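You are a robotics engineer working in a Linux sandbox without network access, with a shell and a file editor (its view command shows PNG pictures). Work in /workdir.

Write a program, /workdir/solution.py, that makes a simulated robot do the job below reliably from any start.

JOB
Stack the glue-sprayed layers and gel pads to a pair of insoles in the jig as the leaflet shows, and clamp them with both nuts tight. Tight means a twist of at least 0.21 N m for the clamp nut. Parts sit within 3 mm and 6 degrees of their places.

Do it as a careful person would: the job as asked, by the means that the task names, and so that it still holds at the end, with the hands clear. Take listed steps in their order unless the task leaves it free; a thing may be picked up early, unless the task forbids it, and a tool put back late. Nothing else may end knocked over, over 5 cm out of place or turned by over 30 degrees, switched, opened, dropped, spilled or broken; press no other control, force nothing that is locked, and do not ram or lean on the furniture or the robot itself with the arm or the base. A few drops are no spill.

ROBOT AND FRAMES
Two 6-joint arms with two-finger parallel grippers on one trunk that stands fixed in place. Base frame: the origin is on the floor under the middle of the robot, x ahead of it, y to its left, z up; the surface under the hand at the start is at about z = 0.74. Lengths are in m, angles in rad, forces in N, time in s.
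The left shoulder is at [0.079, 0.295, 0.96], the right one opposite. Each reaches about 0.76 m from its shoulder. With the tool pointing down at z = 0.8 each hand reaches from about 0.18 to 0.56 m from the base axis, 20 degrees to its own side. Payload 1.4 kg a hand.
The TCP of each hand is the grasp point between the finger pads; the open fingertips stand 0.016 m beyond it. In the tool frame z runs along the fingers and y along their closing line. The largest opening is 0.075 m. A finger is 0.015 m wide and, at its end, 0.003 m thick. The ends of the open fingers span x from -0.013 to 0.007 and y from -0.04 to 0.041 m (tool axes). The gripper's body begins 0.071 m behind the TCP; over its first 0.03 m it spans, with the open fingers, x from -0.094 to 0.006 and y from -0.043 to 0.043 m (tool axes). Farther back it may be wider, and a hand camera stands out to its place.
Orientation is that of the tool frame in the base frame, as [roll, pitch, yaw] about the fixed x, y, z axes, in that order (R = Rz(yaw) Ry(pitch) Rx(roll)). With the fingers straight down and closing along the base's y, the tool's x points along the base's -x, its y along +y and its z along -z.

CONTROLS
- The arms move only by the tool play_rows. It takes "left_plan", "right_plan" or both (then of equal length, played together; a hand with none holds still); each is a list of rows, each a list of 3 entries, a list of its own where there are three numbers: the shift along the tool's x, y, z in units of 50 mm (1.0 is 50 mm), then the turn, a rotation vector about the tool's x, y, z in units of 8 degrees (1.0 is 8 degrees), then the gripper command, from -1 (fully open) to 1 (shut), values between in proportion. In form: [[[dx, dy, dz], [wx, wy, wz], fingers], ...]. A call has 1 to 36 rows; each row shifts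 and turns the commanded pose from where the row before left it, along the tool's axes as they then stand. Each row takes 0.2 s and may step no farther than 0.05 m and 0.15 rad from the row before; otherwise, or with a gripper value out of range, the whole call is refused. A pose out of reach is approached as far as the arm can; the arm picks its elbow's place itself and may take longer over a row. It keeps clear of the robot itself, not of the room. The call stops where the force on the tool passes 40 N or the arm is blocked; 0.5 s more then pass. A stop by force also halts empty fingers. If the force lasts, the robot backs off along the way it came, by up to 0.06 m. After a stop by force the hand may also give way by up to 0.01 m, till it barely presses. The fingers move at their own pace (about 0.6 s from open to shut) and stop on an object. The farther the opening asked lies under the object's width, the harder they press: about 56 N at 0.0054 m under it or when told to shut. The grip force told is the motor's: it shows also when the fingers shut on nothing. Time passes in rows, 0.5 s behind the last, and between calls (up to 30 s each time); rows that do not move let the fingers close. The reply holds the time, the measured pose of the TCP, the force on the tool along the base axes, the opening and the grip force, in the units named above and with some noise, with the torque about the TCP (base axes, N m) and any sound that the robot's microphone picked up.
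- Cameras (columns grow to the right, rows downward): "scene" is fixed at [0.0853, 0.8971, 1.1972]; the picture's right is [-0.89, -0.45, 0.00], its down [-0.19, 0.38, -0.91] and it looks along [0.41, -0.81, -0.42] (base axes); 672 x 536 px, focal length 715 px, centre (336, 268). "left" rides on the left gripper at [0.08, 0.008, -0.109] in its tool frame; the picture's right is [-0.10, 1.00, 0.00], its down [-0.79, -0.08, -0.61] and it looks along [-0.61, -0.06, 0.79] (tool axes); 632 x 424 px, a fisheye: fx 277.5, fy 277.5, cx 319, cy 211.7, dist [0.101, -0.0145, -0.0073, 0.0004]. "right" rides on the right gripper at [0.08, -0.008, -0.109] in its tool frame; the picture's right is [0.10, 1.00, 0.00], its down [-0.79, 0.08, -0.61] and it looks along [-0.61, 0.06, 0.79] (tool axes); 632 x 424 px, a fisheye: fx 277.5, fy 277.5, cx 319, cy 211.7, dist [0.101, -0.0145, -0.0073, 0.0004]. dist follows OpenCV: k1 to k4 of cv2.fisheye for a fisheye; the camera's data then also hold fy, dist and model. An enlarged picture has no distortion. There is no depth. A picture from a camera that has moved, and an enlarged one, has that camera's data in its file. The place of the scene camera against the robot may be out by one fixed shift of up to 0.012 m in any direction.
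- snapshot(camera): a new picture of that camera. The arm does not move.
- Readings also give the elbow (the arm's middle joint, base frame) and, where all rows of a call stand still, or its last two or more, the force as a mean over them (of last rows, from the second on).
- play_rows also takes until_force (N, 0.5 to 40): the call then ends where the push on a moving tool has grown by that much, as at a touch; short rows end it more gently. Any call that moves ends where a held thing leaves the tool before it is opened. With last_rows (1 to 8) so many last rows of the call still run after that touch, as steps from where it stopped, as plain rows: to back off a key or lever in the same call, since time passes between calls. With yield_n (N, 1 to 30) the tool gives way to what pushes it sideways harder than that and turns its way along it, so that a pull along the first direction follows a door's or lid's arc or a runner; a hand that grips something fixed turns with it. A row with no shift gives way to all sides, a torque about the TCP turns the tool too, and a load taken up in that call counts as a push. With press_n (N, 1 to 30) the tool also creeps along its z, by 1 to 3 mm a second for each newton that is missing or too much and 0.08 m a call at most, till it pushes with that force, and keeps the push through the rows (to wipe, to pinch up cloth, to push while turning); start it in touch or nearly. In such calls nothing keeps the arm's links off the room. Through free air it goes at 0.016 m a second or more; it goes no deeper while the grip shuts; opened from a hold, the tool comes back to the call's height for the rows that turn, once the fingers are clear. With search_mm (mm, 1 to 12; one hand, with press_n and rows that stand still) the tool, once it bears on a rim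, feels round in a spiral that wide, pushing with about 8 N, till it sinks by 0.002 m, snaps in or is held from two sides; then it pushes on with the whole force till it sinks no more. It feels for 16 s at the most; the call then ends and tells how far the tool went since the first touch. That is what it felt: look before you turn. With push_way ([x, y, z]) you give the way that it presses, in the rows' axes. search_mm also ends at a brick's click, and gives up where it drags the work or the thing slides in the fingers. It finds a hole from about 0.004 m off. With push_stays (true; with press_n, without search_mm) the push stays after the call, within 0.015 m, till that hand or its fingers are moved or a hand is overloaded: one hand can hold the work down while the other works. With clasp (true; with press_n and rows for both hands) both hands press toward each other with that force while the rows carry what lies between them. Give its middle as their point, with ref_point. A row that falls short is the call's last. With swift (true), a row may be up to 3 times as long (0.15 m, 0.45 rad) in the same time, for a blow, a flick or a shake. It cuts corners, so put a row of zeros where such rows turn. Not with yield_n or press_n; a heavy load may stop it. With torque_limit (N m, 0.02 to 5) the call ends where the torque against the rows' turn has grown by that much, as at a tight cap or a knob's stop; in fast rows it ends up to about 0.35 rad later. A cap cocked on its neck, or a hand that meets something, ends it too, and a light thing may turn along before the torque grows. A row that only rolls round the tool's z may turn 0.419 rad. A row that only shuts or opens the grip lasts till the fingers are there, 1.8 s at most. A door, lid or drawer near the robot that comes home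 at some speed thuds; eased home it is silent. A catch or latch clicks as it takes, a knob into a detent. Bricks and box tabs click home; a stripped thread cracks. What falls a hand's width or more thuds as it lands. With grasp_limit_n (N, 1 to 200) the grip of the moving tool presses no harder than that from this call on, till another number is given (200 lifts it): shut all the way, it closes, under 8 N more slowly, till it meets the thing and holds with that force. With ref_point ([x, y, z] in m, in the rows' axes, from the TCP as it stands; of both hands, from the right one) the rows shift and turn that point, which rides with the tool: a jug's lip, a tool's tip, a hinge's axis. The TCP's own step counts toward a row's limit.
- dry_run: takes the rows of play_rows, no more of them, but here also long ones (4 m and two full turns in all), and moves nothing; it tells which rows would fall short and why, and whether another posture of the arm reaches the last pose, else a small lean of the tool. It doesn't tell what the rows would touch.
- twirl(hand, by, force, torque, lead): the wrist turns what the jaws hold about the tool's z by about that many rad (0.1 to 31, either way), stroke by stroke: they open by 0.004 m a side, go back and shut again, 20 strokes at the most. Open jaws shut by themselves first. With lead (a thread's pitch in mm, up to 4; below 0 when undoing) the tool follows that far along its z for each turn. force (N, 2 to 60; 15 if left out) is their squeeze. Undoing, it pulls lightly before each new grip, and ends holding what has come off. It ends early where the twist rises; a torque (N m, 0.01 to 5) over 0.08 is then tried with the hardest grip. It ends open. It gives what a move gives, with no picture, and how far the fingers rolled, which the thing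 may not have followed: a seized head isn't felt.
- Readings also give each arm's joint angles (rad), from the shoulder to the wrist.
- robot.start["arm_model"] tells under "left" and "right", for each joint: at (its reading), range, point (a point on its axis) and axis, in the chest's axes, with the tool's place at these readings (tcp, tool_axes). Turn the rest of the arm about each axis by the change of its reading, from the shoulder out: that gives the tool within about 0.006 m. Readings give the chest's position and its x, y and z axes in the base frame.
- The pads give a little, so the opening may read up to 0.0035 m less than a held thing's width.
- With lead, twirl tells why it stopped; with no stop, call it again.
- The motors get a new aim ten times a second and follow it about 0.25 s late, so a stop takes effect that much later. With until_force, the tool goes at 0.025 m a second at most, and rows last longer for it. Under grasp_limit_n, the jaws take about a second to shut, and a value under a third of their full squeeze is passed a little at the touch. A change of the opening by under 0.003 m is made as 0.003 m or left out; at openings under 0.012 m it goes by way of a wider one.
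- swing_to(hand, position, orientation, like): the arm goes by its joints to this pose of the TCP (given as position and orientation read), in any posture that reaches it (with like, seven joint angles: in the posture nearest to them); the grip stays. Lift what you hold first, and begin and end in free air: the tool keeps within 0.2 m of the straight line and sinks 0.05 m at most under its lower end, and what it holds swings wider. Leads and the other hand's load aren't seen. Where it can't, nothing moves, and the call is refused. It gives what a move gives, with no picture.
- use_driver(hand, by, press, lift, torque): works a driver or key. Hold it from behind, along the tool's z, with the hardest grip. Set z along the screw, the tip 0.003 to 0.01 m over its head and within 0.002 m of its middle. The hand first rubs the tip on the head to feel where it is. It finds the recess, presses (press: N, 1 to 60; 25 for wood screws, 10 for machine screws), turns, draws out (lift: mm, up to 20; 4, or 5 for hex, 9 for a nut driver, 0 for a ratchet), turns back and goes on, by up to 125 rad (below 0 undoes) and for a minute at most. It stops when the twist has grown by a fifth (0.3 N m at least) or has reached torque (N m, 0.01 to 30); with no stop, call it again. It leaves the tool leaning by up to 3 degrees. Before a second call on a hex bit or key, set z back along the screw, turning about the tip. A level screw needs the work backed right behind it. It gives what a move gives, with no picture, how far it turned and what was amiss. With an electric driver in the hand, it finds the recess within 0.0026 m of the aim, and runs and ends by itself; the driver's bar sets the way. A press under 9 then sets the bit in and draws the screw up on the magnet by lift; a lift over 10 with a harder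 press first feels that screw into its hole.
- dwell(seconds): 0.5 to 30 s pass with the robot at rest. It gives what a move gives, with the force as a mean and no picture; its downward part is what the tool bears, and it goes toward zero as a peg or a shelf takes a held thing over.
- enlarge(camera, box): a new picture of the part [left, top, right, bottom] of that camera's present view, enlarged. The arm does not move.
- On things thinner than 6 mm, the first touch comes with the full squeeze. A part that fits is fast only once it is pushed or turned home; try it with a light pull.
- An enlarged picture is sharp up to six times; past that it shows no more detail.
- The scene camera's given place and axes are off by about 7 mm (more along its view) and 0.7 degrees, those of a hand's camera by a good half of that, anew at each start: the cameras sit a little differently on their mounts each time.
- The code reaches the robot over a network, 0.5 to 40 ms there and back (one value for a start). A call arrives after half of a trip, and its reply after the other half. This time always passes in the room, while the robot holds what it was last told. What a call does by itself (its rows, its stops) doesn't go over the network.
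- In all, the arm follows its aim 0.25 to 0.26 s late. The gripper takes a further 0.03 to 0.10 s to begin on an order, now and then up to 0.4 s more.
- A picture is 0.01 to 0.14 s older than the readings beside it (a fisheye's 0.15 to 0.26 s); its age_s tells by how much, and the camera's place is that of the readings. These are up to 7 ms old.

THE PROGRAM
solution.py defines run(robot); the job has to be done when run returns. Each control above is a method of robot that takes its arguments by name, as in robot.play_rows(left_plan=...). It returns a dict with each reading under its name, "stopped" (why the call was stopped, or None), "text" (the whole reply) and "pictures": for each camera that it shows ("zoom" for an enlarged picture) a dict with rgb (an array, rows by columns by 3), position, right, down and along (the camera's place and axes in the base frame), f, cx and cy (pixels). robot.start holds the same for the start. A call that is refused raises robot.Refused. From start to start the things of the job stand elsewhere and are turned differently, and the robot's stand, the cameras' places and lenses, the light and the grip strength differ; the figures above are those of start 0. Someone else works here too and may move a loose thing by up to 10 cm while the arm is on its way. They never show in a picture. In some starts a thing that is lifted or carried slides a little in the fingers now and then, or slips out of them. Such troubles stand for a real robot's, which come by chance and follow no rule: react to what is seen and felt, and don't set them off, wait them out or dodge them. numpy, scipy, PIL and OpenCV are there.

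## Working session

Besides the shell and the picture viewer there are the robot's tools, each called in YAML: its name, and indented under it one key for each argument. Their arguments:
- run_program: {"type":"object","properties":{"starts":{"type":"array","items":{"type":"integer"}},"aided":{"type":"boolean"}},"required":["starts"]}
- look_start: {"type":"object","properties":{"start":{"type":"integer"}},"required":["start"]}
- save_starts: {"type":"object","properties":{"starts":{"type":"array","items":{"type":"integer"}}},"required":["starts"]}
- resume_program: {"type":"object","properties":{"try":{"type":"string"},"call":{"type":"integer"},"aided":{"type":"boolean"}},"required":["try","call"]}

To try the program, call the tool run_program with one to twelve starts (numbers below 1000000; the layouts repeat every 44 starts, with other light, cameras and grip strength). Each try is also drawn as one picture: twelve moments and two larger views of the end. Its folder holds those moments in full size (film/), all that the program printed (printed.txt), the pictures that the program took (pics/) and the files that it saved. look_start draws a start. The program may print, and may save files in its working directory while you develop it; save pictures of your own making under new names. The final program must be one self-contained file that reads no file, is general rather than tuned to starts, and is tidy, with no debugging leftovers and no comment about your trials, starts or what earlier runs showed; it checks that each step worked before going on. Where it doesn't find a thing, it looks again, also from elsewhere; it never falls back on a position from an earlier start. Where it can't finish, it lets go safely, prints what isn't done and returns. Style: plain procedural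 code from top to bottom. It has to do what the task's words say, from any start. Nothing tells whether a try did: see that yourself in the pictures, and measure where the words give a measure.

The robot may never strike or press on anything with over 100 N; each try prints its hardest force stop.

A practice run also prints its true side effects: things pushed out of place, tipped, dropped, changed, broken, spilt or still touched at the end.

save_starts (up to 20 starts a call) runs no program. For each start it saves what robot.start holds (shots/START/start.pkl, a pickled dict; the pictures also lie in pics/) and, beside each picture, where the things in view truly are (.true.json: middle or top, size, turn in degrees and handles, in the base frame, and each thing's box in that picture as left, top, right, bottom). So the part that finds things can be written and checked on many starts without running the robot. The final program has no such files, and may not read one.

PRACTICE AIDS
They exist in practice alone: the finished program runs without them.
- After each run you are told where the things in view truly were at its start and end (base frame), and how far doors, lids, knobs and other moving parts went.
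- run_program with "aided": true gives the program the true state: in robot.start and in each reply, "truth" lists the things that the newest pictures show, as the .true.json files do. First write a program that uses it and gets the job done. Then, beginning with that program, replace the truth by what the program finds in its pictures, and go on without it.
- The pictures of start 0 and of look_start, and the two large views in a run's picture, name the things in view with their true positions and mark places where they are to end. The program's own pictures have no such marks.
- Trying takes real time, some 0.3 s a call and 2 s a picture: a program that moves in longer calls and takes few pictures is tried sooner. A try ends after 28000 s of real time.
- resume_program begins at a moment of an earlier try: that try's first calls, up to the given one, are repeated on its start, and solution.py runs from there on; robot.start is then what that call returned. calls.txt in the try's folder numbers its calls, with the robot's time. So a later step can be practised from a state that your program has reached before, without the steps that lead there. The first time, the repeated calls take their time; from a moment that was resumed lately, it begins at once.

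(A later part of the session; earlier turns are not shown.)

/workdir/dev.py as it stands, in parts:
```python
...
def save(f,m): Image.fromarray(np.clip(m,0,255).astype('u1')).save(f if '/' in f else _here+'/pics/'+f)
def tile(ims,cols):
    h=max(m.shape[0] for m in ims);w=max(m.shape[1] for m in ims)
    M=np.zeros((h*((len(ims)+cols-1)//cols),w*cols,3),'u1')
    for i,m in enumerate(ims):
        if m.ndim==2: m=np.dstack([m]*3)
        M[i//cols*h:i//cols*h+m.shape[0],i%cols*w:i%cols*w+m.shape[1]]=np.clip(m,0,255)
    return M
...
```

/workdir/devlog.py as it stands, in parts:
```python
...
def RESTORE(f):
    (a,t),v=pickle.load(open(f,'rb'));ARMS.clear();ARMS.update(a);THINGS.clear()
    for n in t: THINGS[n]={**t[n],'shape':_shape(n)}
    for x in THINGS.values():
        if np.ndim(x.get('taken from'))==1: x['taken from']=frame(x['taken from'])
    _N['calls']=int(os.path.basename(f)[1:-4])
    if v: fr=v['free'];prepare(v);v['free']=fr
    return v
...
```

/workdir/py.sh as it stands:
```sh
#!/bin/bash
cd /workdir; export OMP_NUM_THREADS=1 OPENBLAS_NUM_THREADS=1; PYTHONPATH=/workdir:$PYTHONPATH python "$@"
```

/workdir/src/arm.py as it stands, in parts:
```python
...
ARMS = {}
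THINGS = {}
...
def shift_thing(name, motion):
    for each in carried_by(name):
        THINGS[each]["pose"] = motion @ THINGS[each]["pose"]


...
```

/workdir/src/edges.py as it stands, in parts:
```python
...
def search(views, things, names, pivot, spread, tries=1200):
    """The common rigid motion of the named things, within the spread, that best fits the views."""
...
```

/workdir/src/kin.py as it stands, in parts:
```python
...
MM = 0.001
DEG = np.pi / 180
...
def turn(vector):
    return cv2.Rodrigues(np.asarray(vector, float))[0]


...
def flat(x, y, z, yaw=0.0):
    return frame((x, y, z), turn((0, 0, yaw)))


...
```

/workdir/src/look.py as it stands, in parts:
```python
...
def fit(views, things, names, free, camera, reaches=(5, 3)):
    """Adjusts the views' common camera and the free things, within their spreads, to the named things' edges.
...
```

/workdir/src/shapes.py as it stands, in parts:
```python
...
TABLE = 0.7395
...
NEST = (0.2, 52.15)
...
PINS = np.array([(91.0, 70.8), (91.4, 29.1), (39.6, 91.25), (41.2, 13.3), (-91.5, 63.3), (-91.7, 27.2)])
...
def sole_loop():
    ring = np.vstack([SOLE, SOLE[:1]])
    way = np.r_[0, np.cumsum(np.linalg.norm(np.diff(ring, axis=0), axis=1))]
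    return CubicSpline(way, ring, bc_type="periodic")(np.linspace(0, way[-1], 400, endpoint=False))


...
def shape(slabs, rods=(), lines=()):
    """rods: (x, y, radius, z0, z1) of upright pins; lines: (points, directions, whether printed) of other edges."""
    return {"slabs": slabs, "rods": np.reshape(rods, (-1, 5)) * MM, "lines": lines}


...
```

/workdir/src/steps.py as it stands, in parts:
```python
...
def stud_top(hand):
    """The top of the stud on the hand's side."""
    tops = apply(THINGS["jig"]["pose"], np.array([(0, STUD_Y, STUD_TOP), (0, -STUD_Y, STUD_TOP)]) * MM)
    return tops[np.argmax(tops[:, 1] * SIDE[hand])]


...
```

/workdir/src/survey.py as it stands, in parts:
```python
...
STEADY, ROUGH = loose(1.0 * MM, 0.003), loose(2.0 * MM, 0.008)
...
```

```bash
cd /workdir; grep -c "out of reach" runs/045_*/log.txt | tr '\n' ' '; for s in 2 8 18; do echo == $s; grep -E "GRIP rod|haul|JIG AT|grasp jig|left the tool" runs/045_start$s/log.txt | grep -v SAID| cut -c1-120 | head -42; done; cat > /tmp/a.py <<'E'
from dev import *
for k in (484,533):
    v=RESTORE(f'runs/045_start0/st/v{k}.pkl');print(ARMS['left']['joints'],ARMS['left']['command'])
E
./py.sh /tmp/a.py
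```

```text
runs/045_start0/log.txt:13 runs/045_start1/log.txt:0 runs/045_start12/log.txt:0 runs/045_start13/log.txt:0 runs/045_start17/log.txt:0 runs/045_start18/log.txt:0 runs/045_start2/log.txt:0 runs/045_start21/log.txt:1 runs/045_start4/log.txt:0 runs/045_start6/log.txt:0 runs/045_start7/log.txt:0 runs/045_start8/log.txt:0 == 2
[61] grasp jig 24.00 0.00
[67] GRIP rod 7.00
[67] grasp jig 26.00 0.00
[71] GRIP rod 7.40
[72] haul [-19.0 0.2 0.0] left:[-11.8 -1.2 0.3] right:[-10.0 1.7 -0.1] left:4.00 right:4.00
[73] haul [-38.0 0.4 0.0] left:[-33.1 -1.8 0.1] right:[-29.9 0.8 -0.3] left:4.73 right:4.90
[74] haul [-57.1 0.5 0.0] left:[-54.0 -2.1 -0.0] right:[-50.2 0.4 -0.5] left:5.22 right:5.71
[75] haul [-72.3 0.7 0.0] left:[-71.3 -2.3 -0.3] right:[-68.4 0.4 -0.2] left:5.53 right:6.39
[76] haul [-72.3 0.7 0.0] left:[-75.1 -2.9 -0.2] right:[-71.7 -0.1 -0.5] left:5.63 right:6.78
[84] JIG AT [502 1.2] -1.08 663/0.88
[112] MISHAP stopped in row 7 (right hand): the held thing left the tool; the commanded pose is now the measured one
[814] grasp jig 22.00 0.00
[818] GRIP rod 30.30
[818] grasp jig 24.00 0.00
[822] GRIP rod 33.30
[823] haul [23.0 0.8 0.0] left:[-0.7 0.4 -1.0] right:[-1.2 1.3 -0.9] left:4.00 right:4.00
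[824] MISHAP stopped in row 7 (right hand): the held thing left the tool; the commanded pose is now the measured one
[830] grasp jig 22.00 0.00
[835] GRIP rod 30.30
[835] grasp jig 24.00 0.00
[842] GRIP rod 30.00
[843] haul [23.2 0.6 0.0] left:[-0.3 0.7 -1.1] right:[-1.5 0.1 -1.2] left:4.00 right:4.00
[844] MISHAP stopped in row 6 (right hand): the held thing left the tool; the commanded pose is now the measured one
[850] grasp jig 24.00 0.00
[856] GRIP rod 30.30
[856] grasp jig 24.00 0.00
[860] GRIP rod 30.00
[861] haul [23.0 0.3 0.0] left:[-0.8 0.7 -0.8] right:[-1.4 -0.6 -0.8] left:4.00 right:4.00
[862] MISHAP stopped in row 7 (right hand): the held thing left the tool; the commanded pose is now the measured one
[868] grasp jig 24.00 0.00
[874] GRIP rod 30.00
[874] grasp jig 24.00 0.00
[880] GRIP rod 30.00
[881] haul [22.8 0.4 0.0] left:[-0.5 1.4 -1.0] right:[-1.4 0.4 -0.8] left:4.00 right:4.00
[882] MISHAP stopped in row 6 (right hand): the held thing left the tool; the commanded pose is now the measured one
[888] grasp jig 26.00 0.00
[894] GRIP rod 32.90
[894] grasp jig 24.00 0.00
[898] GRIP rod 30.30
[899] haul [22.9 0.5 0.0] left:[-0.9 -1.3 -1.4] right:[-1.3 -0.8 -1.2] left:4.00 right:4.00
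[900] MISHAP stopped in row 6 (right hand): the held thing left the tool; the commanded pose is now the measured one
[906] grasp jig 26.00 0.00
== 8
[61] grasp jig 10.00 0.00
[65] GRIP rod 7.00
[65] grasp jig 20.00 0.00
[69] GRIP rod 7.80
[70] haul [-19.8 0.1 0.0] left:[-7.3 0.4 0.4] right:[-7.4 -0.6 -0.3] left:4.00 right:4.00
[71] haul [-39.6 0.3 0.0] left:[-35.9 0.4 0.1] right:[-34.2 -0.9 -0.3] left:5.26 right:5.24
[72] haul [-59.4 0.4 0.0] left:[-54.9 0.5 -0.1] right:[-53.6 -0.6 -0.7] left:5.63 right:5.78
[73] haul [-75.3 0.5 0.0] left:[-74.1 0.1 0.2] right:[-72.0 -1.1 -0.7] left:6.08 right:6.37
[74] haul [-75.3 0.5 0.0] left:[-76.8 -0.1 -0.8] right:[-74.4 -1.2 -1.0] left:6.20 right:6.70
[82] JIG AT [472 60.5] 0.36 699/0.85
[689] grasp jig 8.00 0.00
[693] GRIP rod 29.60
[693] grasp jig 18.00 0.00
[697] GRIP rod 29.90
[698] haul [23.8 0.5 0.0] left:[-1.8 -0.1 -0.5] right:[-2.1 -0.6 -0.7] left:4.00 right:4.00
[699] MISHAP stopped in row 7 (right hand): the held thing left the tool; the commanded pose is now the measured one
[705] grasp jig 6.00 0.00
[712] GRIP rod 29.60
[712] grasp jig 18.00 0.00
[716] GRIP rod 29.00
[717] haul [22.7 0.4 0.0] left:[-1.8 0.2 -0.2] right:[-1.0 -0.6 -0.4] left:4.00 right:4.00
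[718] MISHAP stopped in row 8 (right hand): the held thing left the tool; the commanded pose is now the measured one
[724] grasp jig 10.00 0.00
[732] GRIP rod 30.40
[732] grasp jig 18.00 0.00
[738] grasp jig 8.00 0.00
[743] GRIP rod 29.60
[743] grasp jig 18.00 0.00
[747] GRIP rod 30.20
[748] haul [18.9 1.1 0.0] left:[-2.0 -0.6 -0.8] right:[-1.6 -0.3 -0.2] left:4.00 right:4.00
[749] haul [34.0 2.0 0.0] left:[16.0 -0.3 -1.2] right:[18.1 5.0 -1.9] left:6.09 right:6.05
[750] MISHAP stopped in row 3 (right hand): the held thing left the tool; the commanded pose is now the measured one
[752] MISHAP stopped in row 1 (right hand): the held thing left the tool; the commanded pose is now the measured one
[757] grasp jig 8.00 0.00
[765] GRIP rod 27.80
[765] grasp jig 18.00 0.00
[769] GRIP rod 30.40
[770] haul [19.2 0.3 0.0] left:[-0.5 2.5 2.3] right:[-0.7 -1.5 -0.1] left:4.00 right:4.00
[771] haul [34.6 0.6 0.0] left:[13.6 2.2 4.0] right:[14.3 0.7 -2.0] left:5.97 right:5.99
[772] haul [34.6 0.6 0.0] left:[19.0 1.9 4.2] right:[22.4 2.7 -2.0] left:8.07 right:8.02
[781] JIG AT [543 62.8] -1.15 451/0.62
== 18
[103] grasp jig 40.00 0.00
[107] GRIP rod 7.30
[107] grasp jig 38.00 0.00
[111] GRIP rod 7.30
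[112] haul [-23.7 0.1 0.0] left:[-19.1 -1.1 0.3] right:[-18.1 -2.0 -0.3] left:4.00 right:4.00
[113] haul [-47.4 0.2 0.0] left:[-43.4 -1.0 0.2] right:[-43.0 -1.6 -0.7] left:4.46 right:4.56
[114] haul [-71.1 0.3 0.0] left:[-69.0 -1.5 0.0] right:[-68.5 -1.1 -0.9] left:4.86 right:5.00
[115] haul [-90.9 0.4 0.0] left:[-90.9 -2.0 -0.2] right:[-90.7 -1.6 -1.3] left:5.08 right:5.26
[116] haul [-111 0.4 0.0] left:[-109 -2.1 -0.3] right:[-109 -1.5 -1.7] left:5.07 right:5.28
[117] haul [-130 0.5 0.0] left:[-131 -1.9 -0.6] right:[-131 -1.2 -1.9] left:5.19 right:5.48
[118] haul [-130 0.5 0.0] left:[-132 -2.9 -0.7] right:[-132 0.1 -2.2] left:5.16 right:5.46
[126] JIG AT [523 -32.9] 1.56 675/0.86
[848] grasp jig 38.00 0.00
[853] GRIP rod 27.80
[853] grasp jig 36.00 0.00
[857] GRIP rod 28.40
[858] haul [23.4 0.2 0.0] left:[-0.9 0.3 -1.7] right:[-1.4 2.0 -0.9] left:4.00 right:4.00
[859] haul [46.8 0.4 0.0] left:[33.2 -1.2 -3.6] right:[33.8 4.3 -4.2] left:6.43 right:6.48
[860] haul [66.3 0.5 0.0] left:[60.7 -0.9 -3.0] right:[60.5 4.7 -3.1] left:7.79 right:7.78
[861] haul [85.8 0.7 0.0] left:[87.5 0.2 -2.8] right:[86.6 6.5 -1.1] left:8.36 right:8.36
[862] haul [105 0.8 0.0] left:[106 1.1 -2.7] right:[105 7.0 -0.6] left:8.19 right:8.29
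[863] haul [125 1.0 0.0] left:[126 1.4 -2.6] right:[124 7.5 -0.0] left:8.08 right:8.35
[864] haul [125 1.0 0.0] left:[127 1.7 -1.7] right:[124 8.1 0.1] left:7.98 right:8.45
[872] JIG AT [641 -29.2] 0.37 398/0.67
[-0.287 -0.058  1.263 -1.882  0.289  0.346] [-0.298  0.011  1.291 -1.944  0.301  0.35 ]
[-0.283 -0.089  1.244 -1.85   0.271  0.359] [-0.297  0.018  1.291 -1.952  0.298  0.38 ]
```

```bash
cd /workdir; ls runs/045_start7; for s in 0 2 4 7 8 18 21; do grep -E "PLACED (left|right)" runs/045_start$s/log.txt | awk -v s=$s 'BEGIN{printf "%s: ",s} {printf "%s%s %s,%s,%s | ", substr($3,1,1),substr($4,1,2),$5,$6,$10} END {print ""}'; done; cat > /tmp/a.py <<'E'
from dev import *
L=sole_loop();ok=[]
for dx in np.arange(-5,5.1,.25):
  for dy in np.arange(-4,4.1,.25):
    for a in np.arange(-3,3.1,.5):
        P=L@turn((0,0,a*DEG))[:2,:2].T+NEST+(dx,dy)
        if np.linalg.norm(P[:,None]-PINS,axis=2).min()>2.5: ok.append((dx,dy,a))
ok=np.array(ok);ok=ok[np.hypot(ok[:,0],ok[:,1])<4.5];print(ok.min(0),ok.max(0),np.hypot(ok[:,0],ok[:,1]).max());print(np.linalg.norm((L+NEST)[:,None]-PINS,axis=2).min(0)-2.5)
E
./py.sh /tmp/a.py
```

```text
calls.txt
film
film.png
log.txt
pics
printed.txt
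solution.py
st
0: lbo [-1.6,0.2,-0.0] | rbo [-2.2,-0.2,0.5] | lfo [-1.1,-0.2,0.0] | rfo [-0.5,0.3,-0.3] | lco [-2.3,0.5,-0.1] | rco [-2.9,-0.1,-0.4] | lbl [-1.0,1.4,-0.0] | rbl [-1.3,0.7,0.4] | 
2: lbo [-1.9,-0.1,-0.2] | rbo [-0.7,0.4,0.2] | lfo [-1.0,0.1,-0.3] | rfo [-0.0,0.0,-0.0] | lco [-2.1,0.3,-0.1] | rco [-2.4,0.3,-0.0] | lbl [-1.7,0.1,-0.3] | rbl [-0.6,-1.1,-0.1] | 
4: lbo [-1.9,0.3,-0.1] | rbo [-2.8,-0.2,-0.0] | lfo [-1.1,1.0,0.1] | rfo [-1.9,-0.1,0.0] | lco [-0.9,1.7,-0.3] | rco [-1.7,-0.2,-0.2] | lbl [-1.2,1.0,0.2] | rbl [-2.2,0.7,0.2] | 
7: lbo [-1.0,-0.0,-0.4] | lbo [-1.4,-0.7,0.3] | rbo [-2.6,0.0,-0.1] | lfo [-1.7,-0.1,-0.3] | rfo [-1.1,0.2,0.4] | lco [-2.8,0.2,-0.2] | rco [-1.1,-0.6,-0.0] | lbl [-1.9,-0.0,-0.7] | rbl [-1.4,-1.0,-0.1] | 
8: lbo [-0.6,-0.3,0.5] | rbo [-2.6,-0.6,0.0] | lfo [-1.6,-0.4,-0.3] | rfo [-0.5,-1.7,0.3] | lco [-0.9,-0.5,-0.2] | rco [-2.1,-0.8,-0.2] | lbl [-0.5,-0.6,0.1] | rbl [-1.3,0.7,0.1] | 
18: lbo [-2.5,0.2,-0.1] | rbo [-1.6,0.7,0.3] | lfo [-0.8,1.1,0.1] | rfo [-1.5,0.1,-0.0] | lco [-2.4,0.4,0.0] | rco [-0.3,-0.7,0.2] | lbl [-0.4,0.6,-0.5] | rbl [-2.1,-0.0,0.1] | 
21: lbo [-1.2,-0.1,0.1] | rbo [-3.4,-0.6,-0.4] | rbo [-1.5,-0.3,0.3] | lfo [-1.1,0.4,-0.5] | rfo [-1.1,-0.6,0.2] | lco [-0.0,0.4,-0.0] | rco [-1.2,-0.2,0.0] | lbl [1.0,1.0,0.1] | rbl [-1.0,-0.4,-0.1] | 
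[-4.25 -3.75 -3.  ] [1.75 3.5  3.  ] 4.47213595499958
[1.397 1.232 1.507 1.625 1.802 1.174]
```

```bash
cd /workdir; ls shots shots/16 shots/16/pics; cat > /tmp/a.py <<'E'
from dev import *
import json
ims=[]
for s in (16,20):
    ims+=[cv2.imread(f'shots/{s}/pics/000_scene.png')[...,::-1]]
    d={}
    for f in glob.glob(f'shots/{s}/pics/*.true.json'):
        t=json.load(open(f));t=t['things'] if isinstance(t,dict) else t
        for x in t: d[x['name']]=x
    for n,x in d.items():
        if not any(k in n for k in ('pad','foam','cover','board')): print(s,n,x.get('centre'),x.get('size'),x.get('turn',x.get('yaw')))
save('a.png',tile(ims,2))
E
./py.sh /tmp/a.py
```

```text
shots:
0
1
10
11
12
13
14
15
16
17
18
19
2
20
21
22
23
24
25
26
27
28
29
3
30
31
32
33
4
5
6
7
8
9

shots/16:
pics
start.pkl

shots/16/pics:
000_left.json
000_left.png
000_left.true.json
000_right.json
000_right.png
000_right.true.json
000_scene.json
000_scene.png
000_scene.true.json
16 lay-up jig [0.576, 0.01, 0.772] [0.236, 0.23, 0.064] 176.0
16 left-foot press block [0.453, 0.259, 0.756] [0.07, 0.192, 0.014] 0.0
16 right-foot press block [0.459, -0.236, 0.756] [0.07, 0.192, 0.014] 180.0
20 lay-up jig [0.465, -0.09, 0.772] [0.236, 0.23, 0.064] 91.0
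20 left-foot press block [0.357, 0.162, 0.756] [0.07, 0.192, 0.014] 3.0
20 right-foot press block [0.342, -0.352, 0.756] [0.07, 0.192, 0.014] 179.0
```

View /workdir/pics/a.png

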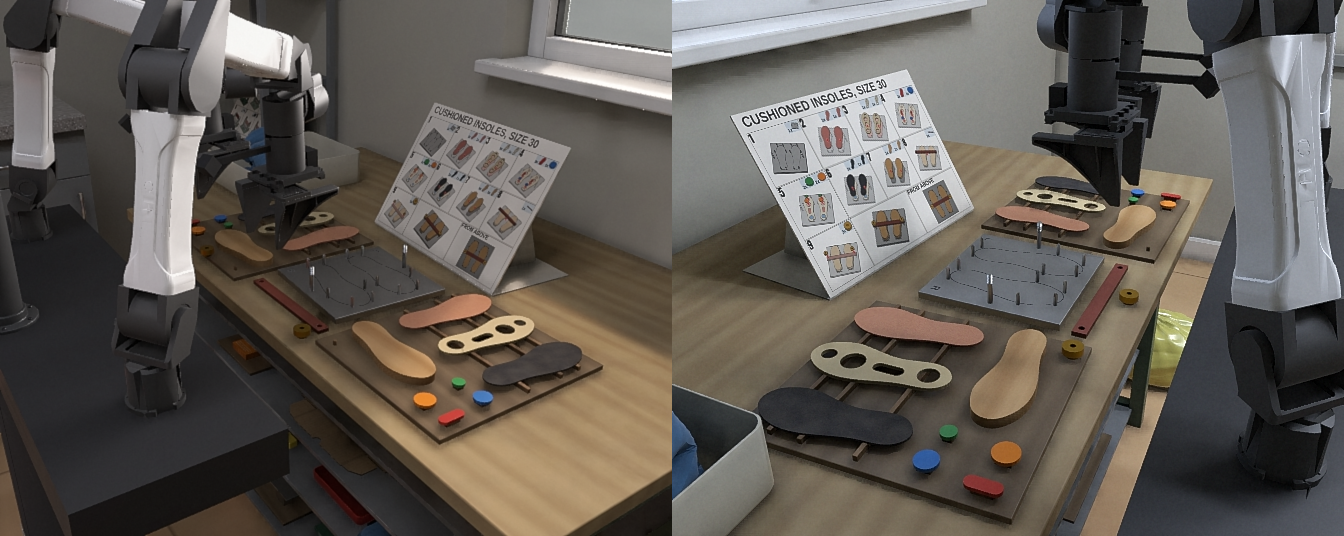

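```bash
cd /workdir; ls runs/045_start7/film; python -c "
import cv2
m=cv2.imread('runs/045_start7/film.png');print(m.shape);h=m.shape[0];cv2.imwrite('pics/a.png',m[int(h*0.55):])"
```

```text
00_0s.png
01_52s.png
02_94s.png
03_153s.png
04_214s.png
05_342s.png
06_473s.png
07_697s.png
08_821s.png
09_1012s.png
10_1183s.png
11_1413s.png
(1000, 1280, 3)
```

View /workdir/pics/a.png

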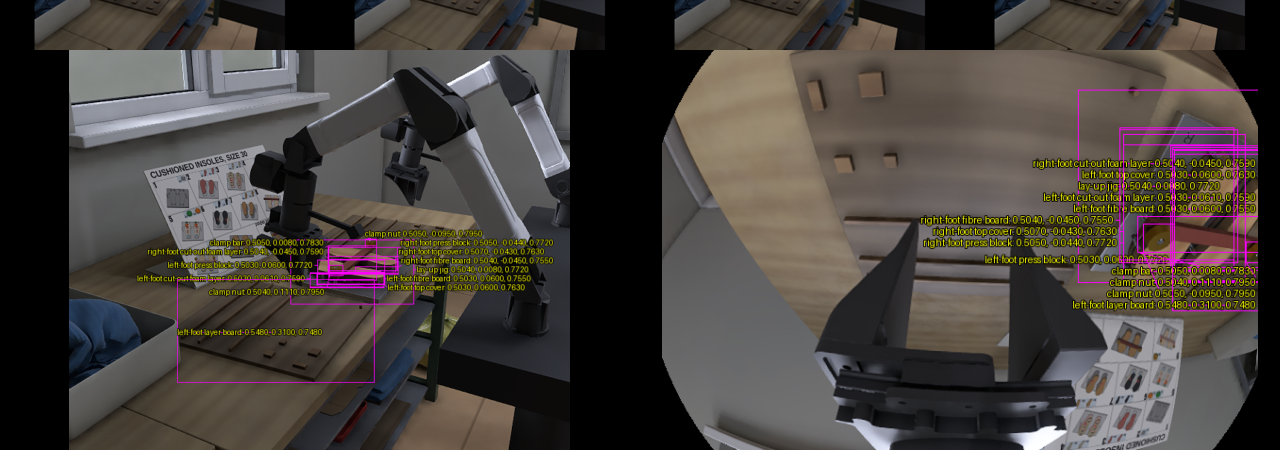

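```bash
cd /workdir; grep -l "40 N\|force on the tool" runs/0[234]*/log.txt | tail -3; f=$(grep -l "def push_jig\|def return_jig\|def push_back" runs/*/solution.py | tail -1); echo $f; grep -A22 "def push_jig\|def return_jig\|def push_back" $f; grep -v "look" $(dirname $f)/log.txt | tail -12 | cut -c1-200
```

```text
runs/033_start22/log.txt
runs/043_start22/log.txt
runs/043_start22/solution.py
def push_jig(robot, place):
    """Pushes the jig away by its near edge, with the fingertips of both hands."""
    square = THINGS["jig"]["pose"] @ flat(0, 0, 0, wrap(4 * yaw_of(THINGS["jig"]["pose"])) / 4 - yaw_of(THINGS["jig"]["pose"]))
    way = place - square[:3, 3]
    for hand in HANDS:
        ARMS[hand]["opening"] = 0.015
        edge = tips_at(square @ frame((-0.121, 0.092 * SIDE[hand], 1.5 * MM)), 35 * DEG)
        travel(robot, hand, frame((-0.012, 0, 0.02)) @ edge)
        look(robot, hand)
        move(robot, hand, (frame((-0.008, 0, 0)) @ edge, SLOW), (edge, SLOW))
    haul(robot, way)
    move_hands(robot, {hand: [(frame((-0.015, 0, 0.005)) @ tool_pose(hand), SLOW)] for hand in HANDS})
    refind_jig(robot)


def working_place():
    """Where in its lane the jig has to stand for the hands to work on all of it from above."""
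    x, y, z = THINGS["jig"]["pose"][:3, 3]
    across = abs(y) + ARM_BASE["left"][1] - STUD_Y * MM
    near = ARM_BASE["left"][0] + np.sqrt(0.485 ** 2 - across ** 2)
    return np.array([x if x < near + 0.015 else max(near, x - 0.13), y, z])


[544] stroke 28.60 [5.5 -4.5 -0.3] 0.06 [-0.4 -0.0 -1.3]
[546] settled 0 [-0.7 -1.9 -1.0]
[548] stroke 29.20 [5.2 -3.2 -0.6] 0.07 [-1.5 0.1 -1.5]
[551] NUT 139/0.89 [-0.7 1.0 52.0] [495 18.6] 4.21 1.56 35.84
[551] settled 0 [-0.4 -1.7 -0.2]
[553] stroke 28.20 [5.1 -2.8 -1.3] 0.08 [-0.5 0.3 -2.1]
[555] settled 0 [-0.3 0.7 -0.2]
[557] stroke 27.20 [4.9 -3.3 -1.5] 0.05 [-0.3 0.4 -1.7]
[560] NUT 139/0.97 [-0.6 1.2 50.2] [495 18.7] 4.21 1.73 35.90
[560] === checkpoint left nut clock 1107.90 real 434 cpu 8
[569] haul [19.9 0.0 0.0] left:[-0.7 0.4 -2.2] right:[-0.5 -3.3 -1.8] left:4.00 right:4.00
[570] SAID (stopped in row 7 (left hand): the force on the tool passed its limit at 40 N (the readings are from after the stop); the commanded pose is now the measured one)
```

```bash
cd /workdir; grep "out of reach" runs/045_start21/log.txt | cut -c1-250; grep -E "^\[(398|407)\] look" runs/045_start0/log.txt | cut -c1-330; cat > /tmp/a.py <<'E'
from dev import *
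import re
for f in sorted(glob.glob('runs/045_*/log.txt')):
    out={'left':[],'right':[]}
    for l in open(f):
        m=re.match(r'\[(\d+)\] NUT \S+/(\S+) \[(\S+) (\S+) (\S+)\]',l)
        if not m: continue
        v=RESTORE(f[:-7]+'st/v%03d.pkl'%int(m[1]));hand=v['hand'];name=hand+' nut';nut=THINGS[name]
        nut['pose']=flat(*stud_top(hand)[:2],TABLE+0.051)
        shift_thing(name,search([v],THINGS,[name],nut['pose'],[0.0005,0.0005,0.008,0,0,0.27],500)[0])
        c,s=fit([v],THINGS,[name],{name:np.array([.1*MM,.1*MM,2*MM,1e-6,1e-6,.2])},STEADY/100)[0][name]
        out[hand].append('%s>%.1f(%.0f)'%(m[5],(nut['pose'][2,3]-TABLE)/MM,s*10))
    for h in out:
        if out[h]: print(f[14:-8],h[0],' '.join(out[h]))
E
./py.sh /tmp/a.py
```

```text
[502] SAID (left hand out of reach, approached as far as the arm can: row 1 (row 1: the arm would meet the robot's body; short by 0.004 m and 0.017 rad))
[398] look right [0.7 1.2 -1.3 -2.1 5.1 -0.2] Rtray:56/0.95 bar:195/0.93 Rcover:217/0.94 ODD Rblock:6/0.00
[407] look right [-1.1 -0.1 -0.5 -2.6 3.0 -1.6] Ltray:103/1.00 Lboard:119/0.95 Lfoam:120/0.47 Lcover:195/0.95 Lblock:48/0.98 Rtray:67/0.46 Rboard:41/0.63 Rfoam:41/0.90 Rblock:193/0.87 jig:336/0.73 Rcover:117/0.91 ODD 
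18 l 55.1>55.1(9) 54.1>54.2(9) 52.9>52.5(9) 51.9>52.0(9) 50.7>50.6(9) 52.4>51.0(8) 51.6>50.4(8) 49.7>49.4(9) 48.7>48.3(9) 48.0>48.1(9) 48.5>48.7(8) 47.5>47.6(9) 48.3>48.4(9) 48.3>48.3(9)
18 r 53.9>53.7(8) 53.0>52.9(9) 51.8>51.6(9) 50.7>50.3(10) 50.6>50.6(9) 49.8>49.2(9) 48.6>48.3(9) 47.8>46.9(9) 47.0>46.7(9) 47.7>46.8(10) 47.7>46.8(9) 47.8>46.6(9) 47.8>46.6(9) 47.9>46.3(9) 47.9>46.6(9)
2 l 54.2>53.9(9) 53.0>52.6(9) 51.7>51.3(9) 50.4>50.0(9) 52.0>50.7(10) 50.8>50.2(9) 49.6>49.3(9) 48.7>48.6(9) 47.6>47.5(9) 48.8>48.3(10) 48.6>48.4(10)
2 r 54.1>53.2(8) 52.9>52.1(8) 51.6>51.2(9) 51.0>50.6(9) 49.7>49.3(9) 49.7>49.2(9) 49.5>49.6(10) 49.7>49.2(9) 49.1>48.7(9) 47.5>47.0(9) 47.1>46.5(9) 47.1>46.7(9) 47.0>46.7(9) 47.0>47.0(9) 47.1>46.9(9)
21 l 54.7>54.6(9) 53.3>53.5(10) 52.1>52.3(10) 50.8>51.0(10) 50.4>50.1(10) 50.2>49.9(9) 49.0>48.7(10) 48.1>48.5(10) 47.4>48.4(8) 47.5>47.8(8)
21 r 53.8>54.2(9) 52.6>53.2(10) 51.3>51.4(9) 50.4>50.3(10) 50.1>50.3(10) 49.0>49.6(9) 47.5>48.0(9) 45.8>45.9(9) 46.1>45.7(9) 46.7>46.3(9) 46.3>46.8(9) 46.4>46.6(10)
4 l 54.3>54.2(10) 53.0>53.0(10) 52.1>52.1(9) 50.5>50.6(10) 50.4>50.0(10) 50.5>50.7(10) 49.3>49.4(10) 47.9>48.2(10) 46.6>47.2(9)
4 r 54.4>54.2(8) 53.0>52.9(9) 51.5>51.4(9) 50.2>50.5(9) 50.2>50.0(10) 49.0>49.3(9) 48.1>48.4(8) 47.1>47.2(9) 47.3>46.9(9) 47.8>46.5(9) 48.0>47.7(9) 47.9>47.5(9)
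7 l 54.5>53.9(9) 53.7>52.6(9) 52.3>51.4(10) 51.2>50.5(10) 49.4>48.6(10) 51.6>50.4(8) 49.4>49.1(10) 48.1>47.7(10) 50.5>47.1(7) 50.6>49.6(9)
7 r 54.2>53.7(9) 53.1>52.5(9) 52.0>51.6(9) 50.8>50.9(9) 50.8>50.3(9) 49.5>48.8(9) 48.2>48.1(7) 47.6>46.7(7) 47.4>46.4(8) 47.6>46.8(8) 47.5>46.2(9)
8 l 54.4>54.2(10) 53.1>52.8(9) 51.8>51.6(10) 50.1>49.8(10) 51.2>50.9(10) 50.7>50.2(10) 49.7>49.3(10) 48.2>48.0(10) 46.7>46.6(9)
8 r 54.6>53.9(9) 52.8>52.5(9) 52.0>51.8(10) 50.4>50.2(10) 50.3>50.3(10) 49.2>48.8(9) 47.9>47.7(9) 47.2>46.8(10) 47.4>46.8(9) 47.4>47.0(9) 48.0>46.8(8) 48.1>46.7(9) 47.2>47.7(8) 47.3>47.3(9)
```

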